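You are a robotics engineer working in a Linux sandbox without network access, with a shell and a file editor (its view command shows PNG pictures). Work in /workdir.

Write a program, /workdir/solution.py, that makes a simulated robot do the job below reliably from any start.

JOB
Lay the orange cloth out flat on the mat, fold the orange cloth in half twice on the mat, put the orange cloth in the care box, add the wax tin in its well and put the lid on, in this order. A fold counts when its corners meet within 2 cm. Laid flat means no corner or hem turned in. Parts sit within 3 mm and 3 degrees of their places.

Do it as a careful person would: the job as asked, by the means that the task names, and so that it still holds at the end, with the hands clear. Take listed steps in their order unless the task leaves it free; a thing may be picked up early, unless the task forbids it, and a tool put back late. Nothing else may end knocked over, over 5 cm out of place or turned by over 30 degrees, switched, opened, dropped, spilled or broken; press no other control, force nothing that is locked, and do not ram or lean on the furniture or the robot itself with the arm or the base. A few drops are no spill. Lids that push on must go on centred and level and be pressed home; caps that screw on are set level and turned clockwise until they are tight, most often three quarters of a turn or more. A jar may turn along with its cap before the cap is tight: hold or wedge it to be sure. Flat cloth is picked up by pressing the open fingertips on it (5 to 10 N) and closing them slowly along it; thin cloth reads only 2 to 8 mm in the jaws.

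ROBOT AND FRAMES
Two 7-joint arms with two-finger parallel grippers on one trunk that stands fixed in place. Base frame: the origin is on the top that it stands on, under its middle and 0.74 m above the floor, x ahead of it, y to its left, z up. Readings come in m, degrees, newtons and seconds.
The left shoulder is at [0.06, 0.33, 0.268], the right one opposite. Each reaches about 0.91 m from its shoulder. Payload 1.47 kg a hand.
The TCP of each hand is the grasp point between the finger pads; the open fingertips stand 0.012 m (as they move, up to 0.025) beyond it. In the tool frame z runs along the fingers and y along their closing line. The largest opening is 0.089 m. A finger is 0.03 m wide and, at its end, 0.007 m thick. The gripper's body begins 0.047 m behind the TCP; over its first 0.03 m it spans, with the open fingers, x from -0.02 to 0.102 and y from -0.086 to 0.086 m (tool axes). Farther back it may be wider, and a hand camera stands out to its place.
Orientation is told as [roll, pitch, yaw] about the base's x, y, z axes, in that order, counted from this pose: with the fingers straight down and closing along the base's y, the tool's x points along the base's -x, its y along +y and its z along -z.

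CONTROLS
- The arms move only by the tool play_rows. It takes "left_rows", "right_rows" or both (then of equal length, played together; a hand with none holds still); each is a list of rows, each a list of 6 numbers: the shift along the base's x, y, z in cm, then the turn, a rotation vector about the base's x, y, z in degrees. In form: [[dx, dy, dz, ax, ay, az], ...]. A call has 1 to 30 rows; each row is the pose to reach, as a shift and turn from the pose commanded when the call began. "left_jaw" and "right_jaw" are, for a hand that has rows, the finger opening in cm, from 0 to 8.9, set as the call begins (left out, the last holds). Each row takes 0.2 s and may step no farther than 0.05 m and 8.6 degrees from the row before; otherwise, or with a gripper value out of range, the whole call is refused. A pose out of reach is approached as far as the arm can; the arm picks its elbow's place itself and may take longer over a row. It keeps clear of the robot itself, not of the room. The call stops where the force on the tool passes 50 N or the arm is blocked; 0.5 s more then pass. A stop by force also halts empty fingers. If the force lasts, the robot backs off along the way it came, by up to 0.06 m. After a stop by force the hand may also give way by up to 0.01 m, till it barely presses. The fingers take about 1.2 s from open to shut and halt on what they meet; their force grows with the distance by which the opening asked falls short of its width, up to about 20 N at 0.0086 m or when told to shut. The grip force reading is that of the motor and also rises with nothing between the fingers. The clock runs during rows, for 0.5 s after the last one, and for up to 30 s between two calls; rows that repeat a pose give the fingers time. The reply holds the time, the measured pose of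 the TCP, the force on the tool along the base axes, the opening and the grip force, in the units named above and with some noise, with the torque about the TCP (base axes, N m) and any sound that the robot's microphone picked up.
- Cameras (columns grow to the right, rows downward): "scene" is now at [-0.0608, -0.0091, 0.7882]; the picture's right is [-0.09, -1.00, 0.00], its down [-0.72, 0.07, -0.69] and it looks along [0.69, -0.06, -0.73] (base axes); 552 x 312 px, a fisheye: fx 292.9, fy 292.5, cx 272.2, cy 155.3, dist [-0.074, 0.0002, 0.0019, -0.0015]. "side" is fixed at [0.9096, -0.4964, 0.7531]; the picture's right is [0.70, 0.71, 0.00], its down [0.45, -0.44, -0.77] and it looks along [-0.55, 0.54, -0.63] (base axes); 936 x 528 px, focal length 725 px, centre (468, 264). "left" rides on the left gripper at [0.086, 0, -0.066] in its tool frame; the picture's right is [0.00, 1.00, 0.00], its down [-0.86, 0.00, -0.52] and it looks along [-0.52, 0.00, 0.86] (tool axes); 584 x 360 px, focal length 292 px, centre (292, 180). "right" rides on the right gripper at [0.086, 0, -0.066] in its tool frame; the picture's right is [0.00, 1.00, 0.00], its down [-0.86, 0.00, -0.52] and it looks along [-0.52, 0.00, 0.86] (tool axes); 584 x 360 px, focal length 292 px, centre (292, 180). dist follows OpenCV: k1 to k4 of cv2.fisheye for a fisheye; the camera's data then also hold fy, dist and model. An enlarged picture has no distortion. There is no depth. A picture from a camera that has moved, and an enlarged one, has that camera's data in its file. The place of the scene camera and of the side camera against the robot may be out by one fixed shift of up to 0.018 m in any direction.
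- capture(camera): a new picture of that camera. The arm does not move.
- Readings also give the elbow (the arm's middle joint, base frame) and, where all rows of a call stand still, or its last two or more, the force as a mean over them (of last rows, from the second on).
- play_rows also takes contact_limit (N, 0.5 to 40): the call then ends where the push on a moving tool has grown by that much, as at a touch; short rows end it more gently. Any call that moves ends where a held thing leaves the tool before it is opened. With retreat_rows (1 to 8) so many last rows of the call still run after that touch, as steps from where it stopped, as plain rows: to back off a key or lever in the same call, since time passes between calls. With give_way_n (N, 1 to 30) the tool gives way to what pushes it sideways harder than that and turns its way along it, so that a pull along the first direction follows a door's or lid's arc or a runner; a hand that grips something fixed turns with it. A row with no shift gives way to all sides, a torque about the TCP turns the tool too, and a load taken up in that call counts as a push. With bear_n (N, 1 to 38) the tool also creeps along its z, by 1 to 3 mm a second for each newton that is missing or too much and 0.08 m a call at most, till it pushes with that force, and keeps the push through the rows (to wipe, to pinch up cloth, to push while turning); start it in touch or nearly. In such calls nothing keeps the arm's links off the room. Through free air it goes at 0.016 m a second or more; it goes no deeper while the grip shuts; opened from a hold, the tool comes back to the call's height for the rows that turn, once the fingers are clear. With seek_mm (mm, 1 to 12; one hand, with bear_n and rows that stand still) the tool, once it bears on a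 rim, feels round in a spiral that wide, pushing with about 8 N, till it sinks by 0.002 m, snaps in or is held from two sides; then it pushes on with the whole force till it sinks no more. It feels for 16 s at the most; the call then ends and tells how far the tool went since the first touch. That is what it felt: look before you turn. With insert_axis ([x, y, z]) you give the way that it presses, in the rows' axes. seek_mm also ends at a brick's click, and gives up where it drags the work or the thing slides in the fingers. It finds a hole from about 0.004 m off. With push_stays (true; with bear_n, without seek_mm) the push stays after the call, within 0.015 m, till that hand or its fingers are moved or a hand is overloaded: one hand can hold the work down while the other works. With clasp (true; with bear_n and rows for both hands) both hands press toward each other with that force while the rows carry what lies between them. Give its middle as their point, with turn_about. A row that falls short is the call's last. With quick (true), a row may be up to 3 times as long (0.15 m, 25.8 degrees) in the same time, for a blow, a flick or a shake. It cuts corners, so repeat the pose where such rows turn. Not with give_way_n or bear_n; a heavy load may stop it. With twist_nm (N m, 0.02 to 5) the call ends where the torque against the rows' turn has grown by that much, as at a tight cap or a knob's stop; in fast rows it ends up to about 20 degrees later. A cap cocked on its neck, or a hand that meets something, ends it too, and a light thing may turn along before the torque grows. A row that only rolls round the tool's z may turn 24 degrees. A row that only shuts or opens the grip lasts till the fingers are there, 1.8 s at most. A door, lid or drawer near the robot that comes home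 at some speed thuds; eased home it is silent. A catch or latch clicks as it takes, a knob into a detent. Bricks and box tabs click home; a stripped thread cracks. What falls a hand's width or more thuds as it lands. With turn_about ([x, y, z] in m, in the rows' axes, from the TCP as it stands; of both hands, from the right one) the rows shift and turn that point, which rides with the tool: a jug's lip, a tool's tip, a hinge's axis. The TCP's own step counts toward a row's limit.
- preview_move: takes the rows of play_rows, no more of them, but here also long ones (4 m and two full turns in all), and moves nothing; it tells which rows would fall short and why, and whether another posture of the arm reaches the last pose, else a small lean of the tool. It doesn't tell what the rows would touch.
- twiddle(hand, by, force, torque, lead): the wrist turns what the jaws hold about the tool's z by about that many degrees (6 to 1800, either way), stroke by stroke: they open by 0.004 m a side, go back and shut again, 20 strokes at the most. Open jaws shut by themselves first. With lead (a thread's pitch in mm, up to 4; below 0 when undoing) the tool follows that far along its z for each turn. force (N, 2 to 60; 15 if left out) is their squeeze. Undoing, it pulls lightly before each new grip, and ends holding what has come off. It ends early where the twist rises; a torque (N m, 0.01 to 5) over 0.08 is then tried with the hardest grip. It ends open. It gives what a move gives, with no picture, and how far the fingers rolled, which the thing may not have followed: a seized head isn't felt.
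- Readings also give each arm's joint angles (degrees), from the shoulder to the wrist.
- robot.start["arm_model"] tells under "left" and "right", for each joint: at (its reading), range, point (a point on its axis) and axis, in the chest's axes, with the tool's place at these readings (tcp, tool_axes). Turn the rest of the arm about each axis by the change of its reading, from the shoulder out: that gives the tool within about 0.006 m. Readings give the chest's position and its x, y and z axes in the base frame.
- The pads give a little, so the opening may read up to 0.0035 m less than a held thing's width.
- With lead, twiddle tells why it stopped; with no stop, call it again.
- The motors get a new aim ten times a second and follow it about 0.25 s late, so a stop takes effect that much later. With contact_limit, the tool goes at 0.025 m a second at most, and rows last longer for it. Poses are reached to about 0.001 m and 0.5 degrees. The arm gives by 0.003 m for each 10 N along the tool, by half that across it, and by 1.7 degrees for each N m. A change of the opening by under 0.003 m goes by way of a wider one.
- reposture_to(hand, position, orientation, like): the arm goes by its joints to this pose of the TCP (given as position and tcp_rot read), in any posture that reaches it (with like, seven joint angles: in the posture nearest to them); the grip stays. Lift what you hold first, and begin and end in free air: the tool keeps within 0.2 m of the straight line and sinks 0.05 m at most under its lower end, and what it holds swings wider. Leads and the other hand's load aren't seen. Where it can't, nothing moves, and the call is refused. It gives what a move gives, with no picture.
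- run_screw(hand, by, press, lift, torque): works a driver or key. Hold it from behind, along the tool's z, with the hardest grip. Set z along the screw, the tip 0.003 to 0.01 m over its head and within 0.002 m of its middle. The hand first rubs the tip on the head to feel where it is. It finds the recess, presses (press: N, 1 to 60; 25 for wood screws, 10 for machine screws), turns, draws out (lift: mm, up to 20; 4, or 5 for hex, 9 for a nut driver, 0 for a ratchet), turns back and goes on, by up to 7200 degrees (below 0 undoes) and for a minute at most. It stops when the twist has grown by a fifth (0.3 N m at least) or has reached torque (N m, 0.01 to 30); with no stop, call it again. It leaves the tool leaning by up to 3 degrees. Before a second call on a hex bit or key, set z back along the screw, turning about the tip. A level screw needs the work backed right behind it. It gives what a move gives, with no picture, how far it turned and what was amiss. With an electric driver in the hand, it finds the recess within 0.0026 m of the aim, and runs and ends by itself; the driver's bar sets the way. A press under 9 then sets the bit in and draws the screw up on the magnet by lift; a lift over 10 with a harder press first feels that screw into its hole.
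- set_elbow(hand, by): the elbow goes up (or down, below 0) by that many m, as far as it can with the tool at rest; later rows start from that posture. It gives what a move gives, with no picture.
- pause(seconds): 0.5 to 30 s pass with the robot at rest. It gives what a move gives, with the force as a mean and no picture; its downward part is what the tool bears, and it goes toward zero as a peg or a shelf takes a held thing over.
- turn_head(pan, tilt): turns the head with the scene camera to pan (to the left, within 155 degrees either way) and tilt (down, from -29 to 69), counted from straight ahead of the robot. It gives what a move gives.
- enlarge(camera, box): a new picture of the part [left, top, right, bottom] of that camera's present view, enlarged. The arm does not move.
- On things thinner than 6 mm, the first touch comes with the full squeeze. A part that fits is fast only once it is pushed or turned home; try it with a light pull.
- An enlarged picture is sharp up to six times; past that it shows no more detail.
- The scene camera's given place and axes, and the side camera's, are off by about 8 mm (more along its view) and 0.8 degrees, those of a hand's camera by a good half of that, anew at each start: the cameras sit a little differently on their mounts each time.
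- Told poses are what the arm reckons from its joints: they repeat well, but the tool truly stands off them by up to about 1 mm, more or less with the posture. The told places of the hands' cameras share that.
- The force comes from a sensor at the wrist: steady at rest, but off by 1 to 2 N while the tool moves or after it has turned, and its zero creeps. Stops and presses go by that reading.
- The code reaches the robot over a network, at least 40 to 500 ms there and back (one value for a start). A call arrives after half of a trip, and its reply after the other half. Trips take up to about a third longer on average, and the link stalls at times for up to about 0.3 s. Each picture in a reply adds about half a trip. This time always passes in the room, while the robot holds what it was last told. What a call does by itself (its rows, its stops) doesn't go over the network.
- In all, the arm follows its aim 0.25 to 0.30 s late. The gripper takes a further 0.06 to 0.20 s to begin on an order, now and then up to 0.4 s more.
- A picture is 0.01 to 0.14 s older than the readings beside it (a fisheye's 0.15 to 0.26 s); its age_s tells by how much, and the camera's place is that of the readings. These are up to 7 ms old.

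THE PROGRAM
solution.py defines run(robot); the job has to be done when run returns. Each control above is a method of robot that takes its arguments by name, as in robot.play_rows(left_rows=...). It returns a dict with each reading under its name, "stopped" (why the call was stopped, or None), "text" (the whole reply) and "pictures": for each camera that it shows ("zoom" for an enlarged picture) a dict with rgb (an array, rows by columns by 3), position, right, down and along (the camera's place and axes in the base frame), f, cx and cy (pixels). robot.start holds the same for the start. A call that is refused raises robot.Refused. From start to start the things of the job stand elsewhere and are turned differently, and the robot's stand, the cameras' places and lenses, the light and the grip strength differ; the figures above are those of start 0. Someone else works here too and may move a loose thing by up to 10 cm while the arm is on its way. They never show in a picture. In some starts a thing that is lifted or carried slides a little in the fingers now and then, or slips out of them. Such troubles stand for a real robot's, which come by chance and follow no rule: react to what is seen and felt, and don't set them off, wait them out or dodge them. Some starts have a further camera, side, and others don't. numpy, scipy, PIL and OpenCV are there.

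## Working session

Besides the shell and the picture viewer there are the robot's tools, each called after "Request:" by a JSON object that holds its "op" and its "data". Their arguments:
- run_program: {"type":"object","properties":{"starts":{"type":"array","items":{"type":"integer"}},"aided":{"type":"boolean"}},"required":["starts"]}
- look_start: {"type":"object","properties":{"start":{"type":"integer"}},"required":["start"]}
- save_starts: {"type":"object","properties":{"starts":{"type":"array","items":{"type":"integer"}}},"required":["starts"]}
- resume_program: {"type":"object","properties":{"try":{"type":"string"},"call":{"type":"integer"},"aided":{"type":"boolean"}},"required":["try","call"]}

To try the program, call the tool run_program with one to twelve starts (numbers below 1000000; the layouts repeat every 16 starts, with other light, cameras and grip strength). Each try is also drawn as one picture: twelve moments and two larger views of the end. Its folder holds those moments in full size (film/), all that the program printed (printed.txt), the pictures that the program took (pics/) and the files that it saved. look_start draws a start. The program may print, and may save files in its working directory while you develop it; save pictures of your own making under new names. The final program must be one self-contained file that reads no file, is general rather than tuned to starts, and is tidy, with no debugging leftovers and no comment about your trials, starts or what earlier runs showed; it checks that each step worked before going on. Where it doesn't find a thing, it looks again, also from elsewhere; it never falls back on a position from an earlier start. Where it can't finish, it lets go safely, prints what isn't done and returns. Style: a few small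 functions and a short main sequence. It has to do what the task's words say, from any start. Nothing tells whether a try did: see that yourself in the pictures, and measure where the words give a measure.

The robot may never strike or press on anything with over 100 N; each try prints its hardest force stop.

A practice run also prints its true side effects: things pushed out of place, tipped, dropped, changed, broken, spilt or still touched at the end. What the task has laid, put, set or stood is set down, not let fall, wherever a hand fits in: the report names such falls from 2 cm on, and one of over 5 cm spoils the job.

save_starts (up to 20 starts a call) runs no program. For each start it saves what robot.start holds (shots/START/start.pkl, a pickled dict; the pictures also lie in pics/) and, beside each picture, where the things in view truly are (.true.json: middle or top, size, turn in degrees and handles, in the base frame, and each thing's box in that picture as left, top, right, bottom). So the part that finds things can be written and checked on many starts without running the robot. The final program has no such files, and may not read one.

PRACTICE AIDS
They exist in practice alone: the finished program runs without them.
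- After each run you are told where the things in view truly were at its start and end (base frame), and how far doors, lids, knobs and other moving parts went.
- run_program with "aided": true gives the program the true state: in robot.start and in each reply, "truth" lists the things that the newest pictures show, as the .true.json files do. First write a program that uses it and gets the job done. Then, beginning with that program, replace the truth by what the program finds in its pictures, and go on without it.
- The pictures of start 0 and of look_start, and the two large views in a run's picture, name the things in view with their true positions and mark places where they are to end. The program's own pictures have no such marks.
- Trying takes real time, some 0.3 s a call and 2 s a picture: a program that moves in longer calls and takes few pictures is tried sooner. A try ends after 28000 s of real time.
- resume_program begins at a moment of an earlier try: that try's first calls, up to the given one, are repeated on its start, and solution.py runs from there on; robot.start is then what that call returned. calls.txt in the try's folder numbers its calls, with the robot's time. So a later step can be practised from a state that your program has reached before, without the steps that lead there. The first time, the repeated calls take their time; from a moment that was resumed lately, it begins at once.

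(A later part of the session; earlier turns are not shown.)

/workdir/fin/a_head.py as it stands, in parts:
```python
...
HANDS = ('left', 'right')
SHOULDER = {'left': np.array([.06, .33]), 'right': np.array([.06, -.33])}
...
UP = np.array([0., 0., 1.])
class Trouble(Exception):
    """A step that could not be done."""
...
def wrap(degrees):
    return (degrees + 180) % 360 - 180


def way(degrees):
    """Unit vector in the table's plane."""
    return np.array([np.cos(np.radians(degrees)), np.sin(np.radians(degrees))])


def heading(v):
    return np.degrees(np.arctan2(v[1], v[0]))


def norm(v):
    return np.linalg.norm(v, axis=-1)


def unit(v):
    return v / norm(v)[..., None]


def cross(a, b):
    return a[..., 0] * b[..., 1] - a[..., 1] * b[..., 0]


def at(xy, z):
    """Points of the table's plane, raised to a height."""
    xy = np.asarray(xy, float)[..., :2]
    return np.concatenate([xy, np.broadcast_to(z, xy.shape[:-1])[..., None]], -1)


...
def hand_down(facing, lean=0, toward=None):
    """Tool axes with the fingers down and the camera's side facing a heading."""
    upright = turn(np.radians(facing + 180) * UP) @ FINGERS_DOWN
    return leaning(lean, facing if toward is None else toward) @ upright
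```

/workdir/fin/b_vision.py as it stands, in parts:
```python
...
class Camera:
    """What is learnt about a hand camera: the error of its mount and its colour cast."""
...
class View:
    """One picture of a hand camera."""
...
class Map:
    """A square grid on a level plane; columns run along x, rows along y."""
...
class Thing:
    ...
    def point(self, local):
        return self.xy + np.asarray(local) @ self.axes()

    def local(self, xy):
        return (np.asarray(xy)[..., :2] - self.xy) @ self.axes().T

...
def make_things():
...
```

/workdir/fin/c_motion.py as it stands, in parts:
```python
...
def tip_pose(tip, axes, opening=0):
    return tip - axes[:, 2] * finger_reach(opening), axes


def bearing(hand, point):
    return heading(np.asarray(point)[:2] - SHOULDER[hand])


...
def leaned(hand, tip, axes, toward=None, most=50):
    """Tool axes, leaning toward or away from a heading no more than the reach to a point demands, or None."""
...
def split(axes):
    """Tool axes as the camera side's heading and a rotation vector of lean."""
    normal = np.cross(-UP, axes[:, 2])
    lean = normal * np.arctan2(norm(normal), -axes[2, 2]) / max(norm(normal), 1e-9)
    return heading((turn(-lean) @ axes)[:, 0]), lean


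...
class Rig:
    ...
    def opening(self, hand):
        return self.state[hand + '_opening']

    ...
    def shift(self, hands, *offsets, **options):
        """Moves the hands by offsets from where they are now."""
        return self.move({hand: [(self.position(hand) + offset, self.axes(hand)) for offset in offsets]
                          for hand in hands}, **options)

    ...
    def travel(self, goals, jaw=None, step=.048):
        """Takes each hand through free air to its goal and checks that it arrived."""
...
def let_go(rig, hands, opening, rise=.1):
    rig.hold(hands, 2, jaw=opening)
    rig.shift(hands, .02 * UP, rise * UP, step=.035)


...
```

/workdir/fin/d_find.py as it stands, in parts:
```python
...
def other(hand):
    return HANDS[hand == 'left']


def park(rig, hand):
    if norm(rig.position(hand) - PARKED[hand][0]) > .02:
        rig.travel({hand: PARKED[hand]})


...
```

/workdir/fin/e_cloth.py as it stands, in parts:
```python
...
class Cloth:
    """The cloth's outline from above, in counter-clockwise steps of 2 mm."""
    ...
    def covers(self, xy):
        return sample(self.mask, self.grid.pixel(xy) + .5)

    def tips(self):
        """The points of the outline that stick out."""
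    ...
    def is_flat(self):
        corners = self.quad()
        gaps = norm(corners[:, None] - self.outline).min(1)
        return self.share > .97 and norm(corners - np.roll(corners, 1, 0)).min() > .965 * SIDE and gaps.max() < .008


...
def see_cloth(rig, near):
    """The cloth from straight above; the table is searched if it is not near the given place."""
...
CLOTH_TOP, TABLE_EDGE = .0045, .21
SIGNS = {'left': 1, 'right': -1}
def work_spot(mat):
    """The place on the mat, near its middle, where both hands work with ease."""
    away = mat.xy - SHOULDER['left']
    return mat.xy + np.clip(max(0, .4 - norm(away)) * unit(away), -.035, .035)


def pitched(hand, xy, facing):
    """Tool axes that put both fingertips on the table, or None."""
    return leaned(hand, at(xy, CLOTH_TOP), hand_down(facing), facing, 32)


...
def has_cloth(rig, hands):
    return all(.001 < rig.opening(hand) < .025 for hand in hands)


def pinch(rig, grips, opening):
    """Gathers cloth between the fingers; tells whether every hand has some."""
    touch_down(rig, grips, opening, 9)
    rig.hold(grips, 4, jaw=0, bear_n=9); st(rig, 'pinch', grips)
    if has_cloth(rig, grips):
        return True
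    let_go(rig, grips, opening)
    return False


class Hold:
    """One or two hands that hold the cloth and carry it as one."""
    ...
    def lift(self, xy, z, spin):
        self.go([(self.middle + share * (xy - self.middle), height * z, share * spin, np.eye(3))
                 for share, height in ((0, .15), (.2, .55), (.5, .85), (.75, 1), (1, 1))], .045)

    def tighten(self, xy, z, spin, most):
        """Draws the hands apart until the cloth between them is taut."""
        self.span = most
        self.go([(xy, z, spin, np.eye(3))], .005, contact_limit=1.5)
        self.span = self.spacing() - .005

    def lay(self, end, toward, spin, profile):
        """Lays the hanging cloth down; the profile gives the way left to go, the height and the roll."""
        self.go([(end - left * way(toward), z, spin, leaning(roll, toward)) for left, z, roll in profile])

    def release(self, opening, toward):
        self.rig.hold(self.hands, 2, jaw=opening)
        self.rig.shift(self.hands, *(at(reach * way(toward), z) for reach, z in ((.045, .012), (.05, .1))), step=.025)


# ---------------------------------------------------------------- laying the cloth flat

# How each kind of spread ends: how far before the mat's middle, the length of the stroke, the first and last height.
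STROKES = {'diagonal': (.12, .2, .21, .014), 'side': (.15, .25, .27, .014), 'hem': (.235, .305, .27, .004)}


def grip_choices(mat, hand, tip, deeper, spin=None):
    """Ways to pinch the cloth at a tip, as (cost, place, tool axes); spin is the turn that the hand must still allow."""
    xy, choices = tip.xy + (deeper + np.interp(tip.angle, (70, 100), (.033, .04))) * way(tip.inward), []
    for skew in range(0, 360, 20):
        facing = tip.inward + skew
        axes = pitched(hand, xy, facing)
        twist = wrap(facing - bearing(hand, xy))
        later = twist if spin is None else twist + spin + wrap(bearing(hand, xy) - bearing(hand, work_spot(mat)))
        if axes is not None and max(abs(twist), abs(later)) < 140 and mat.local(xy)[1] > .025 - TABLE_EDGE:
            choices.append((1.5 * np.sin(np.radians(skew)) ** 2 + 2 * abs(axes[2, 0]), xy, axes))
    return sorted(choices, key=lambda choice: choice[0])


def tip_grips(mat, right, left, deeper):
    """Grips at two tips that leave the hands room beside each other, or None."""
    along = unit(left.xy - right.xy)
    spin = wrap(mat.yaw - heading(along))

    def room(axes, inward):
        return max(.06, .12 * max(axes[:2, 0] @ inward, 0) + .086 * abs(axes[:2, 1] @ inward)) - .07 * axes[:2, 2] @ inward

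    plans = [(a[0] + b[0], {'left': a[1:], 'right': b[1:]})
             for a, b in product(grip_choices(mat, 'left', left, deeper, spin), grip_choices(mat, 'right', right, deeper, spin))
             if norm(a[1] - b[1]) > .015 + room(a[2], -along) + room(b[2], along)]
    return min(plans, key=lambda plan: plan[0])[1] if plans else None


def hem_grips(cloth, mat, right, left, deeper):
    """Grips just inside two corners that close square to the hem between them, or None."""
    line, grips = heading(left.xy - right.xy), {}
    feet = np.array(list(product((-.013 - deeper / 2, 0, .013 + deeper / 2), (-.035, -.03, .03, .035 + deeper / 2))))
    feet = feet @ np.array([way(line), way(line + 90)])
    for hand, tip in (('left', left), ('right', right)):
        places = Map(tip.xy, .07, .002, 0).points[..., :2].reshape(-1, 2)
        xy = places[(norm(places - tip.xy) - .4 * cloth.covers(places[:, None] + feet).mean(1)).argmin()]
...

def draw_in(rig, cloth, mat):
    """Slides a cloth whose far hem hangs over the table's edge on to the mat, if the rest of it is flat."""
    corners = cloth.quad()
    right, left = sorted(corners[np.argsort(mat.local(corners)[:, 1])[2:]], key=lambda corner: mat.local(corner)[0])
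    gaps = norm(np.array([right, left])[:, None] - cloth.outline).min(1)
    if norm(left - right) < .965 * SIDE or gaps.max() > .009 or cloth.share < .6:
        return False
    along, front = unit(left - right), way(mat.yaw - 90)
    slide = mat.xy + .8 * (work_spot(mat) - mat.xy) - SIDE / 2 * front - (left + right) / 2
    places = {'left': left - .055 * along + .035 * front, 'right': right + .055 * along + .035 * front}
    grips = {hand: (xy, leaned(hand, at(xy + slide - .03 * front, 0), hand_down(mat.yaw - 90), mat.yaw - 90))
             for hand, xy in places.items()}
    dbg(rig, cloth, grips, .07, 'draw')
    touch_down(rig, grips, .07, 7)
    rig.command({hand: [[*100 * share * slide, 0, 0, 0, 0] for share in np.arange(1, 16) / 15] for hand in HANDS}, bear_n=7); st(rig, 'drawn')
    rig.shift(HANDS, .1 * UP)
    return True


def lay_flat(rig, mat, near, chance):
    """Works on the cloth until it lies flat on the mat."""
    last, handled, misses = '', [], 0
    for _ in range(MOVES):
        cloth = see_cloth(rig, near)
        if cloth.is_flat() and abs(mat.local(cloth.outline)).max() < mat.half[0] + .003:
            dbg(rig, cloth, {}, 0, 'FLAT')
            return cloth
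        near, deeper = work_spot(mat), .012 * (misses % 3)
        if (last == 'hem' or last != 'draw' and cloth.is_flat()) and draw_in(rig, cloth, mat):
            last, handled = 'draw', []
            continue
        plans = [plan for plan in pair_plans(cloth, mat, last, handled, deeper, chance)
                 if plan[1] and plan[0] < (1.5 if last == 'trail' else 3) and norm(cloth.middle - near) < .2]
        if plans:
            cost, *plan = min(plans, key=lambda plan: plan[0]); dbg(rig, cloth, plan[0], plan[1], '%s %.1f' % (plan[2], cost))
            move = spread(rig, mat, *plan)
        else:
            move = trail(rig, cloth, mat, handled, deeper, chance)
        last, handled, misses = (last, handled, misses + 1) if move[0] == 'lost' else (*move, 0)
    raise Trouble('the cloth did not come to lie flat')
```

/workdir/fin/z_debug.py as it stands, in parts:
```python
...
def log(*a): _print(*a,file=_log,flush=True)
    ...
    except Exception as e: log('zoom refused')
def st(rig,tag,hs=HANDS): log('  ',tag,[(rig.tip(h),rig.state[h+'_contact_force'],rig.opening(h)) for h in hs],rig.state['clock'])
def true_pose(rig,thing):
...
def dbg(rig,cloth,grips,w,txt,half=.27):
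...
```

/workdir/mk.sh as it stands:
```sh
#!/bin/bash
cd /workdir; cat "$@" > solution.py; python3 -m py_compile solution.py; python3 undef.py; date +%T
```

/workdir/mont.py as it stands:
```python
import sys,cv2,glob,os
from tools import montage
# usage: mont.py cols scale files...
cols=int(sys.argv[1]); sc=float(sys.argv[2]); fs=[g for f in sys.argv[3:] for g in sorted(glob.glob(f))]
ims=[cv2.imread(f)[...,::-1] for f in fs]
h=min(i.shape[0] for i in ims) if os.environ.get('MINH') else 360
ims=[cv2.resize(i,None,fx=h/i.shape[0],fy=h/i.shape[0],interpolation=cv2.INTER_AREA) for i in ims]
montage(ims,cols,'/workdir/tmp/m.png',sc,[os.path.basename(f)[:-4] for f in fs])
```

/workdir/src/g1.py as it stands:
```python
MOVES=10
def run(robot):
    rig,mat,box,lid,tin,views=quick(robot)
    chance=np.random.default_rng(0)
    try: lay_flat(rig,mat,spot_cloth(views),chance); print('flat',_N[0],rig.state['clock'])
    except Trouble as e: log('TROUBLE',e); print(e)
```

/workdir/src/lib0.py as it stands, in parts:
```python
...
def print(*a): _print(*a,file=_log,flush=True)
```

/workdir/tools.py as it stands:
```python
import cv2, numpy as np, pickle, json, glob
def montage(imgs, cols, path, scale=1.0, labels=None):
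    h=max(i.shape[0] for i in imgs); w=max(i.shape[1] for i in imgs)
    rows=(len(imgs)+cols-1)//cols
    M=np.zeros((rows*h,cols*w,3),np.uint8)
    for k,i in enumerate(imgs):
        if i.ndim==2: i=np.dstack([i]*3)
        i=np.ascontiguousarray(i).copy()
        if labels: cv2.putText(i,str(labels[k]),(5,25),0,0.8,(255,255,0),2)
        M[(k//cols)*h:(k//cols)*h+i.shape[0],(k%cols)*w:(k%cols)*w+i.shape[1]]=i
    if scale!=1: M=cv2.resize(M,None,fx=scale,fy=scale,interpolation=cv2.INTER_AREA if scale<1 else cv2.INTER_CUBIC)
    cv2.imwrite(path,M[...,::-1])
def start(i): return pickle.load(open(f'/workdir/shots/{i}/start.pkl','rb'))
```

View /workdir/tmp/m.png

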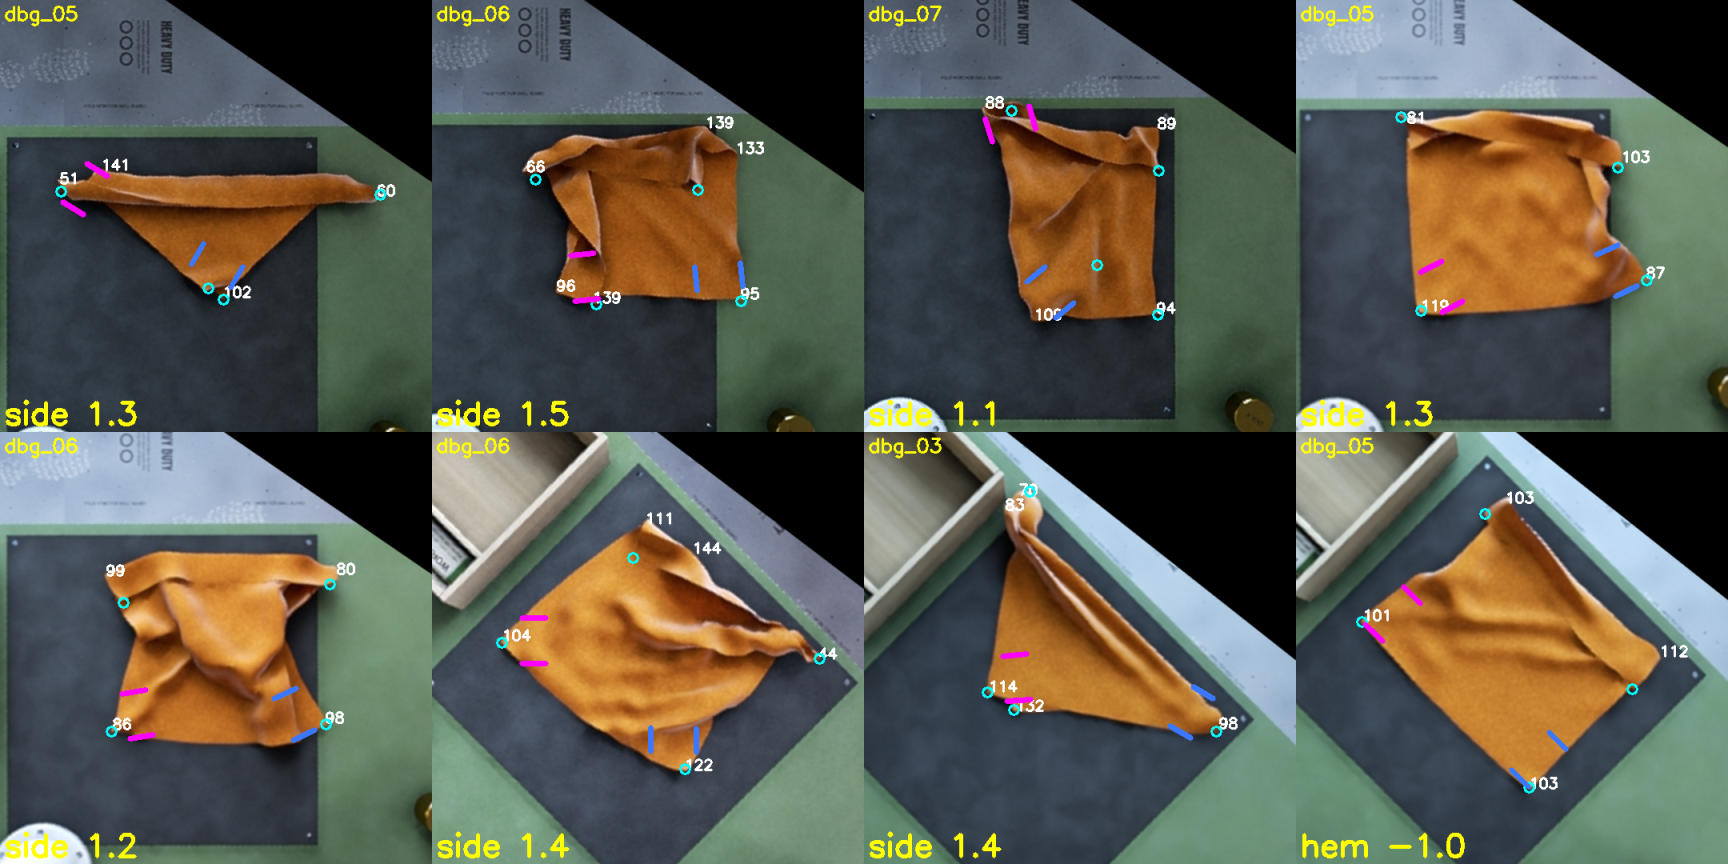

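```bash
cd /workdir && python3 - <<'E'
p='fin/e_cloth.py'; s=open(p).read()
a=s.index('# ---------------------------------------------------------------- laying the cloth flat')
b=s.index('def draw_in(')
c=s.index('def lay_flat(')
new='''# ---------------------------------------------------------------- laying the cloth flat

# For each kind of spread: how far before the mat's middle it ends, the stroke's length, its first and last height.
STROKES = {'diagonal': (.15, .23, .21, .014), 'side': (.16, .25, .245, .014), 'hem': (.235, .305, .27, .004)}


def pinch_place(cloth, tip, facing, deeper):
    """The place nearest to a tip where both fingertips stand on cloth; a narrow tip is taken astride."""
    feet = np.array(list(product((-.013, 0, .013), (-.035, -.03, .03, .035)))) @ np.array([way(facing), way(facing + 90)])
    places = Map(tip.xy, .056, .002, 0).points[..., :2].reshape(-1, 2)
    distance = np.where(cloth.covers(places[:, None] + feet).min(1) > .5, norm(places - tip.xy), 1)
    return deeper * way(tip.inward) + (places[distance.argmin()] if distance.min() < .056 else tip.xy + .035 * way(tip.inward))


def grip_choices(cloth, mat, hand, tip, line, deeper, spin=0):
    """Pinches at a tip that close about square to a line and allow a later turn, as (cost, place, tool axes)."""
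    choices = []
    for facing in line + np.add.outer((0, 180), (-45, -30, -15, 0, 15, 30, 45)).ravel():
        xy = pinch_place(cloth, tip, facing, deeper)
        axes, twist = pitched(hand, xy, facing), wrap(facing - bearing(hand, xy))
        later = twist + spin + wrap(bearing(hand, xy) - bearing(hand, work_spot(mat)))
        if axes is not None and max(abs(twist), abs(later)) < 145 and mat.local(xy)[1] > .03 - TABLE_EDGE:
            choices.append((3 * np.sin(np.radians(facing - line)) ** 2 + abs(axes[2, 0]), xy, axes))
    return sorted(choices, key=lambda choice: choice[0])


def pair_grips(cloth, mat, right, left, deeper):
    """The cost and the grips for two tips, with room for the hands and arms beside each other."""
    along = unit(left.xy - right.xy)
    if min(cross(unit(left.xy - SHOULDER['left']), left.xy - right.xy),
           cross(unit(right.xy - SHOULDER['right']), left.xy - right.xy)) < .1:
        return np.inf, None

    def room(axes, inward):
        return max(.06, .12 * max(axes[:2, 0] @ inward, 0) + .086 * abs(axes[:2, 1] @ inward)) - .07 * axes[:2, 2] @ inward

    choices = [grip_choices(cloth, mat, hand, tip, heading(along), deeper, wrap(mat.yaw - heading(along)))
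               for hand, tip in zip(HANDS, (left, right))]
    return min(((a[0] + b[0], {'left': a[1:], 'right': b[1:]}) for a, b in product(*choices)
                if norm(a[1] - b[1]) > .015 + room(a[2], -along) + room(b[2], along)),
               key=lambda plan: plan[0], default=(np.inf, None))


def draw_out(rig, mat, hand, inward):
    """Drags the cloth, which leaves the hand toward inward, out over the mat; a corner ends up trailing."""
    park(rig, other(hand))
    toward = (mat.yaw + 90) / 2
    end = work_spot(mat) + .15 * way(toward)
    start = at(end - .5 * way(toward), .4)
    sides = bearing(hand, start), bearing(hand, end)
    slack = 142 - abs(sides[1] - sides[0]) / 2
    twist = np.clip(wrap(split(rig.axes(hand))[0] + toward + 180 - inward - np.mean(sides)), -slack, slack)
    rig.shift([hand], max(.01, .22 - rig.tip(hand)[2]) * UP)
    if has_cloth(rig, [hand]):
        rig.travel({hand: tip_pose(start, leaned(hand, start, hand_down(np.mean(sides) + twist)))})
        Hold(rig, [hand], upright=True).lay(end, toward, 0, ((.44, .32, 0), (.32, .23, 0), (.18, .14, 0), (.07, .065, 0), (0, .012, 0)))
    if not has_cloth(rig, [hand]):
        return 'lost', []
    let_go(rig, [hand], .04)
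    return 'trail', [end]


def trail(rig, cloth, mat, handled, deeper, chance):
    """Picks the cloth up by the tip that is likeliest a corner, and drags it out."""
    def cost(tip):
        return tip.angle / 40 - norm(tip.xy - np.mean(handled or [cloth.middle], 0)) / .05 + chance.normal(0, .3)
    for tip, hand in product(sorted(cloth.tips(), key=cost), ('right', 'left')):
        choices = grip_choices(cloth, mat, hand, tip, tip.inward, deeper)
        if choices and norm(tip.xy - SHOULDER[hand]) < .7 and abs(bearing(hand, tip.xy) + 10 * SIGNS[hand]) < 82:
            dbg(rig, cloth, {hand: choices[0][1:]}, .06, 'trail')
            park(rig, other(hand))
            return draw_out(rig, mat, hand, tip.inward) if pinch(rig, {hand: choices[0][1:]}) else ('lost', [])
    raise Trouble('the cloth is out of reach')


def spread(rig, mat, grips, kind):
    """Hangs the cloth between both hands and lays it toward the table's edge, a hem even over that edge."""
    if not pinch(rig, grips):
        return 'lost', []
    hold, toward = Hold(rig, HANDS, upright=True), mat.yaw - 90
    lane = mat.local(work_spot(mat))[0] * (1 if kind == 'hem' else 2)
    top, spin = mat.point([lane, STROKES[kind][1] - STROKES[kind][0]]), wrap(mat.yaw - hold.line)
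    hold.span -= .004
    hold.lift(top, .31, spin); span0 = hold.span
    if has_cloth(rig, HANDS):
        hold.tighten(top, .31, spin, .37); log('   span %.3f %.3f' % (span0, hold.span)); st(rig, 'taut')
    holding = [hand for hand in HANDS if has_cloth(rig, [hand])]
    if len(holding) < 2:
        return draw_out(rig, mat, holding[0], mat.yaw + 90 + 90 * SIGNS[holding[0]]) if holding else ('lost', [])
    if kind == 'hem' and not .21 < hold.span < .29:
        kind = 'side'
    reach, length, high, low = STROKES[kind]
    hold.lay(mat.point([lane, -reach]), toward, spin, [(share * length, max(low, height * high), 0) for share, height in
                                                       ((1, 1), (.8, .83), (.5, .55), (.25, .28), (.07, .1), (0, 0))])
    handled = [rig.tip(hand)[:2] for hand in HANDS]
    if kind == 'hem':
        hold.release(.03, toward)
    else:
        let_go(rig, HANDS, .045)
    return kind, handled


def pair_plans(cloth, mat, last, handled, deeper, chance):
    """Ways to take the cloth by two tips that may be corners, as (cost, grips, kind of spread)."""
    for right, left in permutations(cloth.tips(), 2):
        along, angles = left.xy - right.xy, np.array([right.angle, left.angle])
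        length, offsets = norm(along), cross(unit(along), cloth.outline - right.xy)
        stale = np.array([any(norm(tip.xy - place) < .1 for place in handled) for tip in (right, left)])
        doubt = (np.maximum(angles - 108, 0) / (20 + 30 * stale)).sum() + (0, .5, 2)[stale.sum()] + chance.normal(0, .15)
        cost = doubt + max(.27 - length, 2 * (length - .31), 0) / .05 + min(offsets.max(), -offsets.min()) / .03
        kind = 'hem' if cloth.share > .6 and offsets.mean() < 0 else 'side'
        if last == 'trail':
            cost, kind = min((cost + 1, kind), (doubt + max(.34 - length, 0) / .035, 'diagonal'))
        if length > .17 and cost < 3:
            strain, grips = pair_grips(cloth, mat, right, left, deeper)
            yield cost + strain / 2 + abs(wrap(heading(along) - mat.yaw)) / 120, grips, kind


'''
tail='''def lay_flat(rig, mat, near, chance):
    """Works on the cloth until it lies flat on the mat."""
    last, handled, misses = '', [], 0
    for _ in range(MOVES):
        cloth = see_cloth(rig, near)
        if cloth.is_flat() and abs(mat.local(cloth.outline)).max() < mat.half[0] + .003:
            dbg(rig, cloth, {}, 0, 'FLAT')
            return cloth
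        near, deeper = work_spot(mat), .01 * (misses % 3)
        if (last == 'hem' or last != 'draw' and cloth.is_flat()) and draw_in(rig, cloth, mat):
            last, handled = 'draw', []
            continue
        cost, *plan = min(pair_plans(cloth, mat, last, handled, deeper, chance), key=lambda plan: plan[0], default=[np.inf])
        if cost < {'trail': 1.8, 'diagonal': 3.2}.get(last, 2.6) and norm(cloth.middle - near) < .2:
            dbg(rig, cloth, plan[0], .06, '%s %.1f' % (plan[1], cost))
            move = spread(rig, mat, *plan)
        else:
            move = trail(rig, cloth, mat, handled, deeper, chance)
        last, handled, misses = (last, handled, misses + 1) if move[0] == 'lost' else (*move, 0)
    raise Trouble('the cloth did not come to lie flat')
'''
s=s[:a]+new+s[b:c]+tail
s=s.replace("def pinch(rig, grips, opening):","def pinch(rig, grips, opening=.06):")
open(p,'w').write(s)
p='fin/z_debug.py'; s=open(p).read()
s=s.replace("def st(rig,tag,hs=HANDS): log('  ',tag,[(rig.tip(h),rig.state[h+'_contact_force'],rig.opening(h)) for h in hs],rig.state['clock'])","def st(rig,tag,hs=HANDS): log('  ',tag,*['%s F%s o=%.4f'%(rig.tip(h),rig.state[h+'_contact_force'],rig.opening(h)) for h in hs],'t',rig.state['clock'],'#',rig.robot.n)")
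open(p,'w').write(s)
E
./mk.sh fin/a_head.py fin/b_vision.py fin/c_motion.py fin/d_find.py fin/e_cloth.py fin/z_debug.py src/g1.py
cat > tmp/t4.py <<'E'
import sys,glob,json,os,re; os.chdir('/workdir/tmp')
exec(open('/workdir/solution.py').read())
def load(f):
    j=json.load(open(f[:-4]+'.json')); j=dict(j); j['rgb']=cv2.imread(f)[...,::-1].copy(); return j
import time,types
for f in glob.glob('dbg_*.png'): os.remove(f)
rig=types.SimpleNamespace(robot=types.SimpleNamespace(n=0,truth={}),state={'clock':0})
for d,pose in (('031_start0',[.403,.064,45]),('031_start4',[.29,.18,90]),('031_start10',[.29,.18,90]),('031_start9',[.29,.18,90]),('029_start1',[.403,.064,45])):
    mat=make_things()[0]; mat.pose=np.array(pose)
    L=re.findall(r'#(\d+) call (\d+) t \d+ (\w+)',open(f'/workdir/runs/{d}/log.txt').read()); last=''
    pics=sorted(glob.glob(f'/workdir/runs/{d}/pics/*_left.png'))
    calls=open(f'/workdir/runs/{d}/calls.txt').read()
    cs=[c for c in (Cloth(View(load(f),Camera()),work_spot(mat)) for f in pics[6:]) if c.share>.2]
    for c in cs[1:9]:
        t=time.time(); last='side' if c.share>.42 else 'diagonal'
        P=min(pair_plans(c,mat,last,[],0,np.random.default_rng(0)),key=lambda p:p[0],default=[9,None,''])
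        dbg(rig,c,P[1] or {},.06,'%s %.1f'%(P[2],P[0]))
print(time.time()-t)
E
python3 tmp/t4.py && MINH=1 python3 mont.py 8 0.44 'tmp/dbg_*.png'
```

```text
11:58:53
0.07898211479187012
```

View /workdir/tmp/m.png

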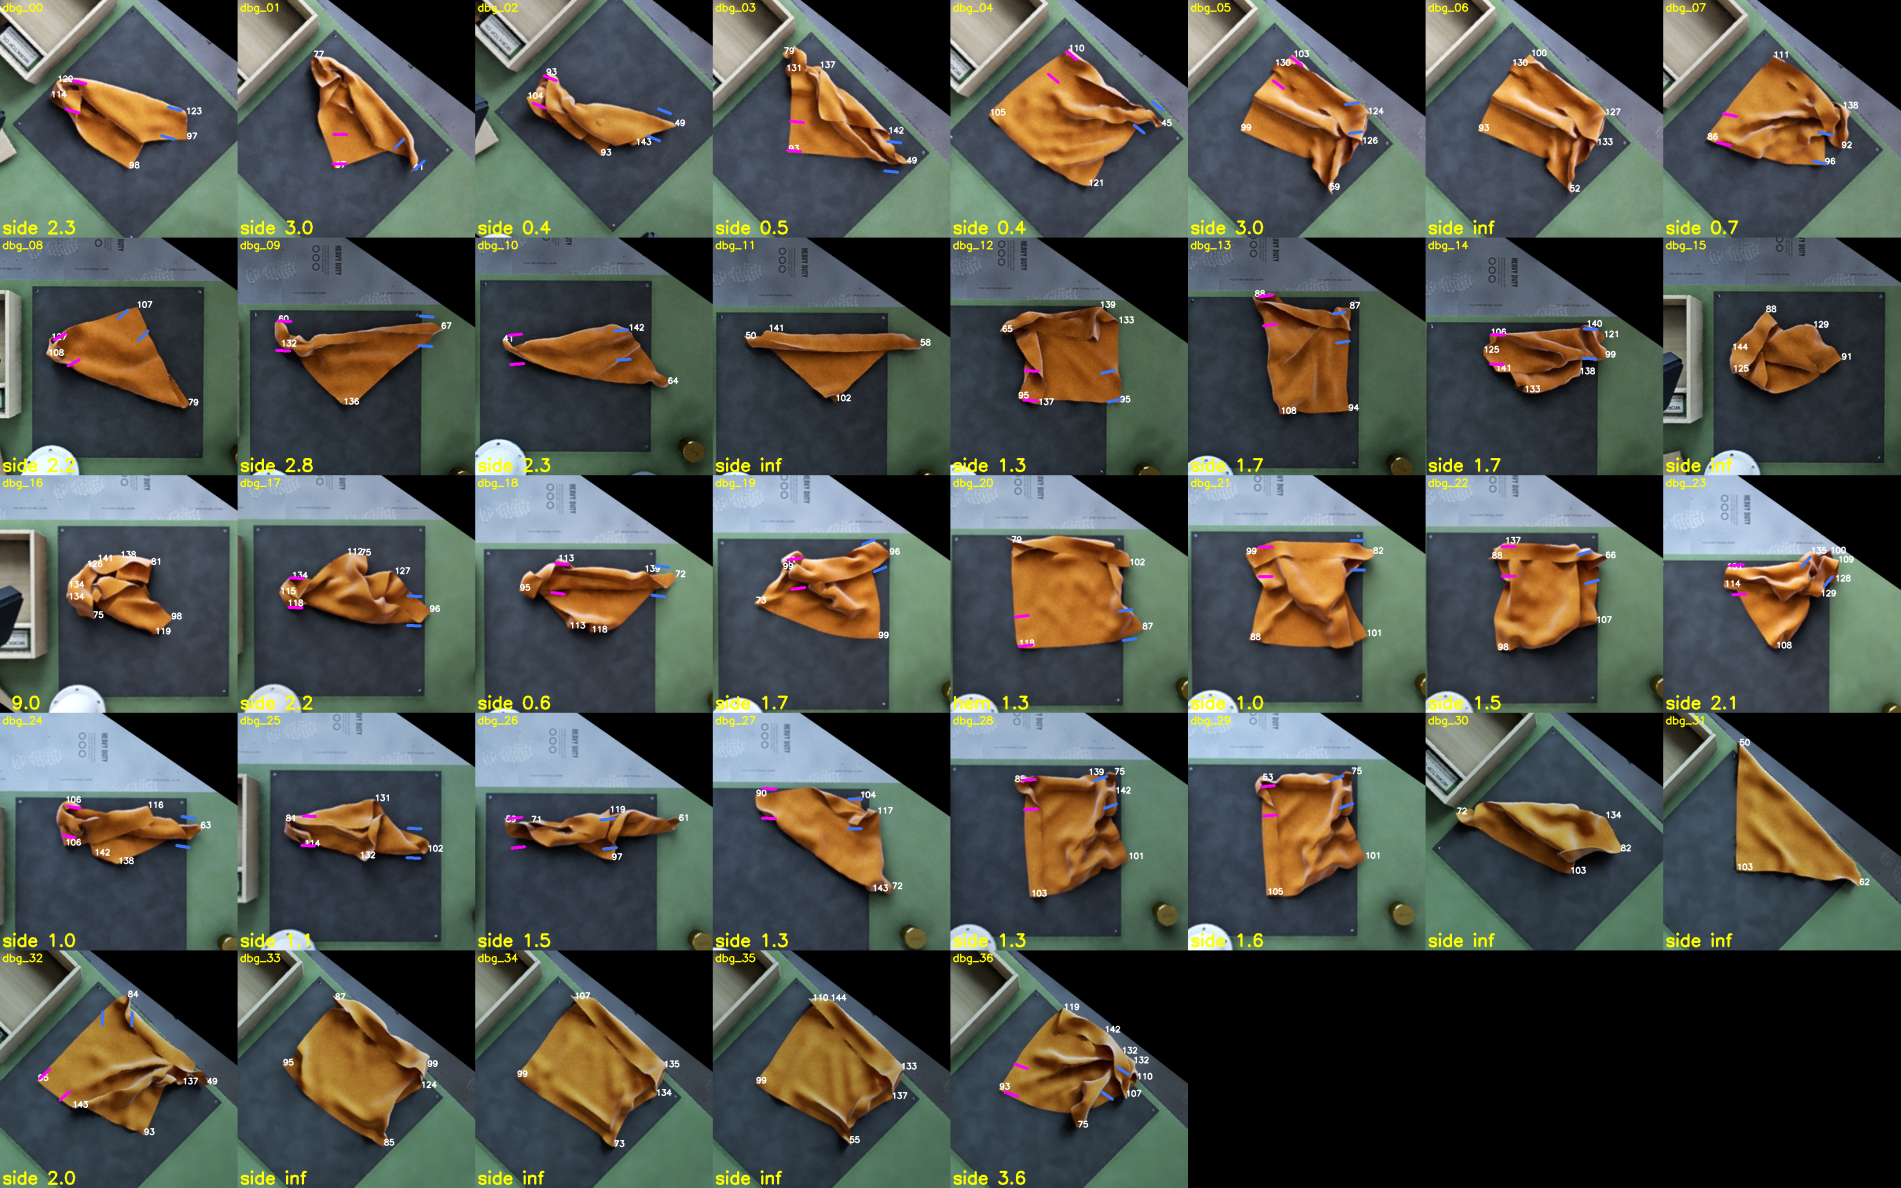

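```bash
cd /workdir && python3 - <<'E'
p='fin/e_cloth.py'; s=open(p).read()
s=s.replace('''    if min(cross(unit(left.xy - SHOULDER['left']), left.xy - right.xy),
           cross(unit(right.xy - SHOULDER['right']), left.xy - right.xy)) < .1:
        return np.inf, None
''','''    if min(norm(np.linspace(SHOULDER[hand], near.xy, 20) - far.xy).min()
           for hand, near, far in (('left', left, right), ('right', right, left))) < .14:
        return np.inf, None
''')
s=s.replace("if length > .17 and cost < 3:","if length > .17 and cost < 3 and abs(wrap(heading(along) - (mat.yaw + 90) / 2)) < 88:")
open(p,'w').write(s)
p='tmp/t4.py'; s=open(p).read()
s=s.replace("pair_plans(c,mat,last,[],0","pair_plans(c,mat,last,[mat.point([-.14,-.15]),mat.point([.08,-.15])],0")
open(p,'w').write(s)
E
./mk.sh fin/a_head.py fin/b_vision.py fin/c_motion.py fin/d_find.py fin/e_cloth.py fin/z_debug.py src/g1.py; python3 tmp/t4.py && MINH=1 python3 mont.py 10 0.35 'tmp/dbg_*.png'
```

```text
11:59:18
0.16922760009765625
```

View /workdir/tmp/m.png

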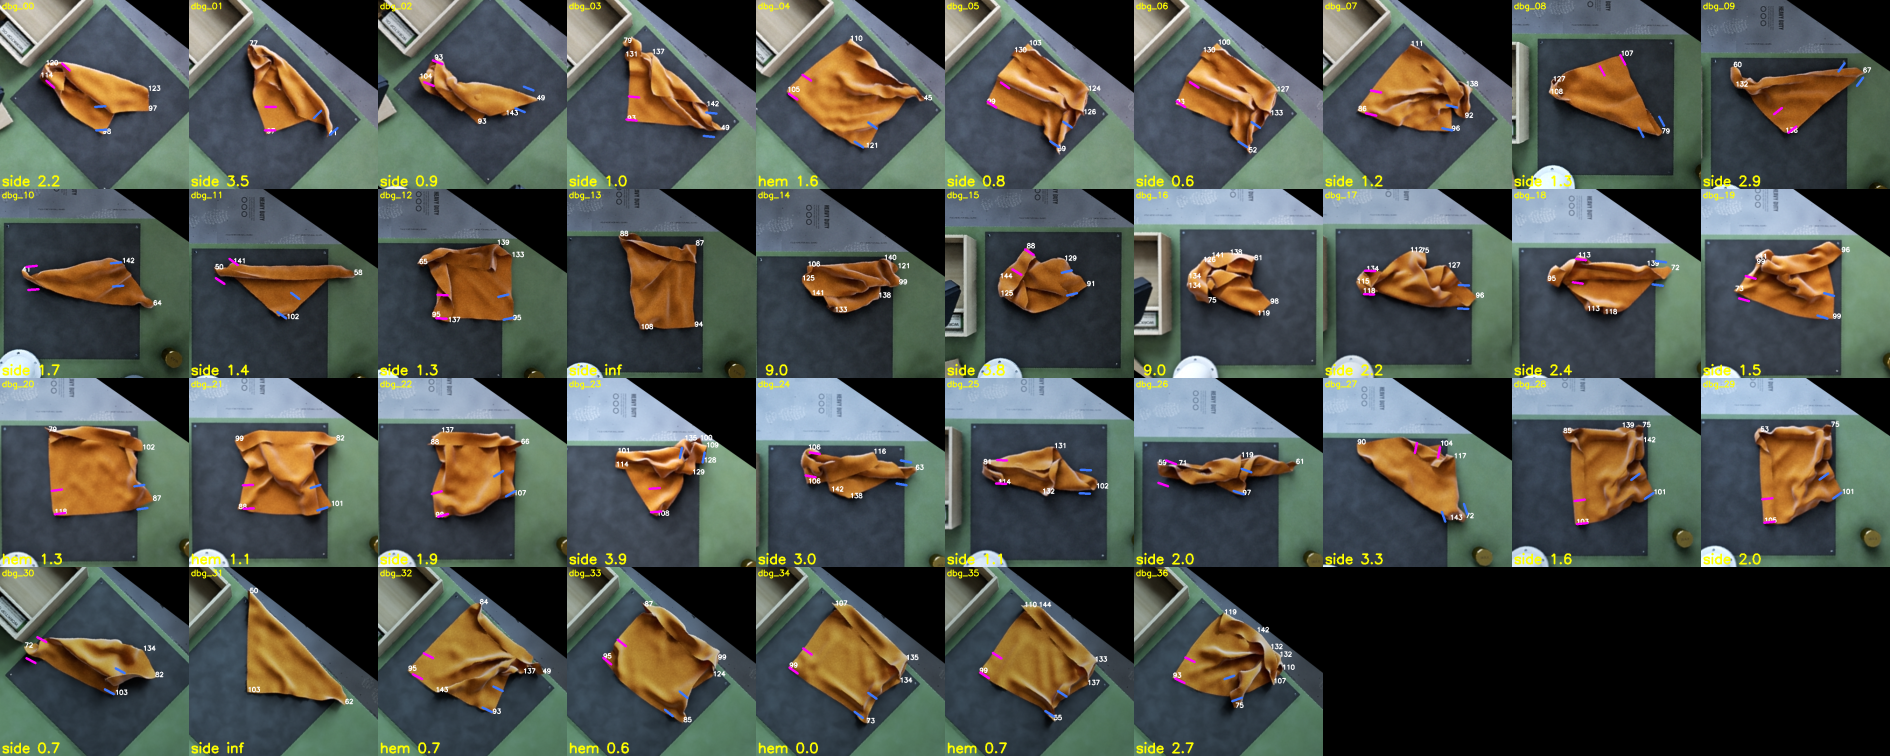

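```bash
cd /workdir && for r in 018 019 020 021 022; do echo == $r; cut -c1-330 runs/${r}_start9/printed.txt | tail -12; done; ls runs/020_start9 runs/020_start9/pics | tr '\n' ' '; ls runs/018_start9/pics | tr '\n' ' '
```

```text
== 018
== 019
== 020
== 021
Traceback (most recent call last):
  File "solution.py", line 501, in run
    q=b.p(h); b.line({h:[(q+UP*.07-d*.02,None),(q+UP*.19-d*.04,None)]},step=.03); st(b,'up'); sidezoom(b,q+UP*.1,.12); own(b)
                          ~~~~~~~~^~~~~~
ValueError: operands could not be broadcast together with shapes (3,) (2,) 
== 022
runs/020_start9: calls.txt dbg_00.png film film.png log.txt pics printed.txt solution.py trace.txt  runs/020_start9/pics: 205_left.json 205_left.png 214_left.json 214_left.png 215_right.json 215_right.png 217_left.json 217_left.png 218_right.json 218_right.png 219_side.json 219_side.png 220_zoom.json 220_zoom.png 222_zoom.json 222_zoom.png 224_zoom.json 224_zoom.png 227_zoom.json 227_zoom.png 231_left.json 231_left.png 162_left.json 162_left.png 171_side.json 171_side.png 172_zoom.json 172_zoom.png 176_zoom.json 176_zoom.png 179_left.json 179_left.png 186_left.json 186_left.png 192_left.json 192_left.png 193_right.json 193_right.png 196_zoom.json 196_zoom.png 200_zoom.json 200_zoom.png 202_left.json 202_left.png 
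```

```bash
cd /workdir && for r in 018 020 022; do echo == $r; cut -c1-300 runs/${r}_start9/log.txt | tail -9; done; python3 mont.py 4 0.75 runs/018_start9/pics/{196_zoom,200_zoom,202_left}.png runs/020_start9/pics/{220_zoom,222_zoom,224_zoom,227_zoom,231_left}.png
```

```text
== 018
  cloth [[0.28, -0.008, 0.004], [0.279, 0.286, 0.004], [0.508, 0.281, -0.073], [0.497, -0.003, -0.072]] 0.8 0.009 area 0.746 t 297.9
   pressed [([0.2837, 0.2303, 0.0269], [-0.7, 1.0, 5.3], 0.0704), ([0.2927, 0.0483, 0.0232], [-0.8, -1.1, 5.9], 0.0704)] 303.0
   drawn [([0.1845, 0.2319, 0.0261], [0.1, -0.2, 0.1], 0.07), ([0.1965, 0.0497, 0.023], [4.9, -0.2, 6.8], 0.0707)] 305.7
  cloth [[0.192, -0.002, 0.004], [0.255, 0.284, 0.004], [0.522, 0.231, -0.031], [0.482, -0.055, 0.001]] 0.99 0.011 area 0.931 t 309.8
  pinch [(0.0249, 14.9), (0.0252, 11.6)] -> [(0.0294, [-1.6, 0.7, 9.1], 0.0032), (0.0295, [-0.7, -0.9, 8.6], 0.0027)] 6.3
  own hang [[0.21, 0.0, 0.004], [0.283, 0.283, 0.004], [0.528, 0.231, -0.017], [0.462, -0.057, 0.001]] 0.89 0.022
  own down [[0.296, 0.002, 0.009], [0.316, 0.294, 0.004], [0.277, 0.281, 0.004], [0.298, -0.012, 0.011]] 0.52 0.031
   down [([0.4373, 0.2704, 0.0376], [-0.3, -0.4, -0.1], 0.0032), ([0.4367, 0.0109, 0.0368], [0.2, 0.2, -0.2], 0.0027)] 328.1
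  cloth [[0.296, 0.002, 0.009], [0.316, 0.294, 0.004], [0.277, 0.281, 0.004], [0.298, -0.012, 0.011]] 0.54 0.022 area 0.528 t 337.0
== 020
  pinch [(0.0275, 9.5), (0.026, 11.1)] -> [(0.0319, [1.6, -1.0, 9.7], 0.0136), (0.0302, [-0.2, -2.6, 9.1], 0.0032)] 6.3
   up [([0.4257, 0.1409, 0.0783], [-0.5, 0.0, 0.6], 0.0027), ([0.298, 0.1404, 0.0813], [1.5, -0.1, 0.9], 0.0133)] 357.8
   hang [([0.4279, 0.0289, 0.1934], [-0.6, 0.0, 0.1], 0.0027), ([0.2997, 0.0291, 0.1959], [1.5, 0.3, 0.8], 0.0133)] 360.3
  own  [[0.3, 0.021, 0.059], [0.3, 0.03, 0.048], [0.263, 0.033, 0.054], [0.305, 0.014, 0.039]] 0.1 0.19
   down [([0.4272, 0.2396, 0.0386], [-0.2, -0.4, 0.4], 0.0032), ([0.2996, 0.2395, 0.0415], [1.3, 0.4, 1.4], 0.0133)] 363.7
  own  [[0.302, 0.117, 0.013], [0.288, 0.107, 0.005], [0.272, 0.108, 0.007], [0.307, 0.098, 0.014]] 0.27 0.038
  cloth [[0.302, 0.116, 0.012], [0.288, 0.107, 0.005], [0.272, 0.108, 0.007], [0.307, 0.098, 0.014]] 0.28 0.035 area 0.281 t 375.5
== 022
   up [([0.37, 0.1787, 0.2198], [0.2, -0.1, -0.1], 0.0024), ([0.3007, -0.2997, 0.2999], [-0.3, 0.1, -0.5], 0.0219)] 388.7
  own  [[0.301, 0.17, 0.088], [0.316, 0.208, 0.051], [0.315, 0.218, 0.064], [0.297, 0.167, 0.067]] 0.1 0.213
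   in [([0.3606, 0.5505, 0.0418], [1.1, -0.6, 5.2], 0.0027), ([0.3007, -0.2997, 0.2999], [-0.1, 0.1, 0.1], 0.0219)] 393.7
  own  [[0.268, 0.458, 0.012], [0.305, 0.424, 0.01], [0.298, 0.433, 0.006], [0.271, 0.436, 0.019]] 0.22 0.046
  own  [[0.266, 0.461, 0.01], [0.306, 0.427, 0.01], [0.299, 0.435, 0.006], [0.271, 0.439, 0.019]] 0.23 0.041
  cloth [[0.266, 0.461, 0.01], [0.306, 0.427, 0.01], [0.299, 0.435, 0.006], [0.271, 0.439, 0.019]] 0.23 0.041 area 0.232 t 399.3
```

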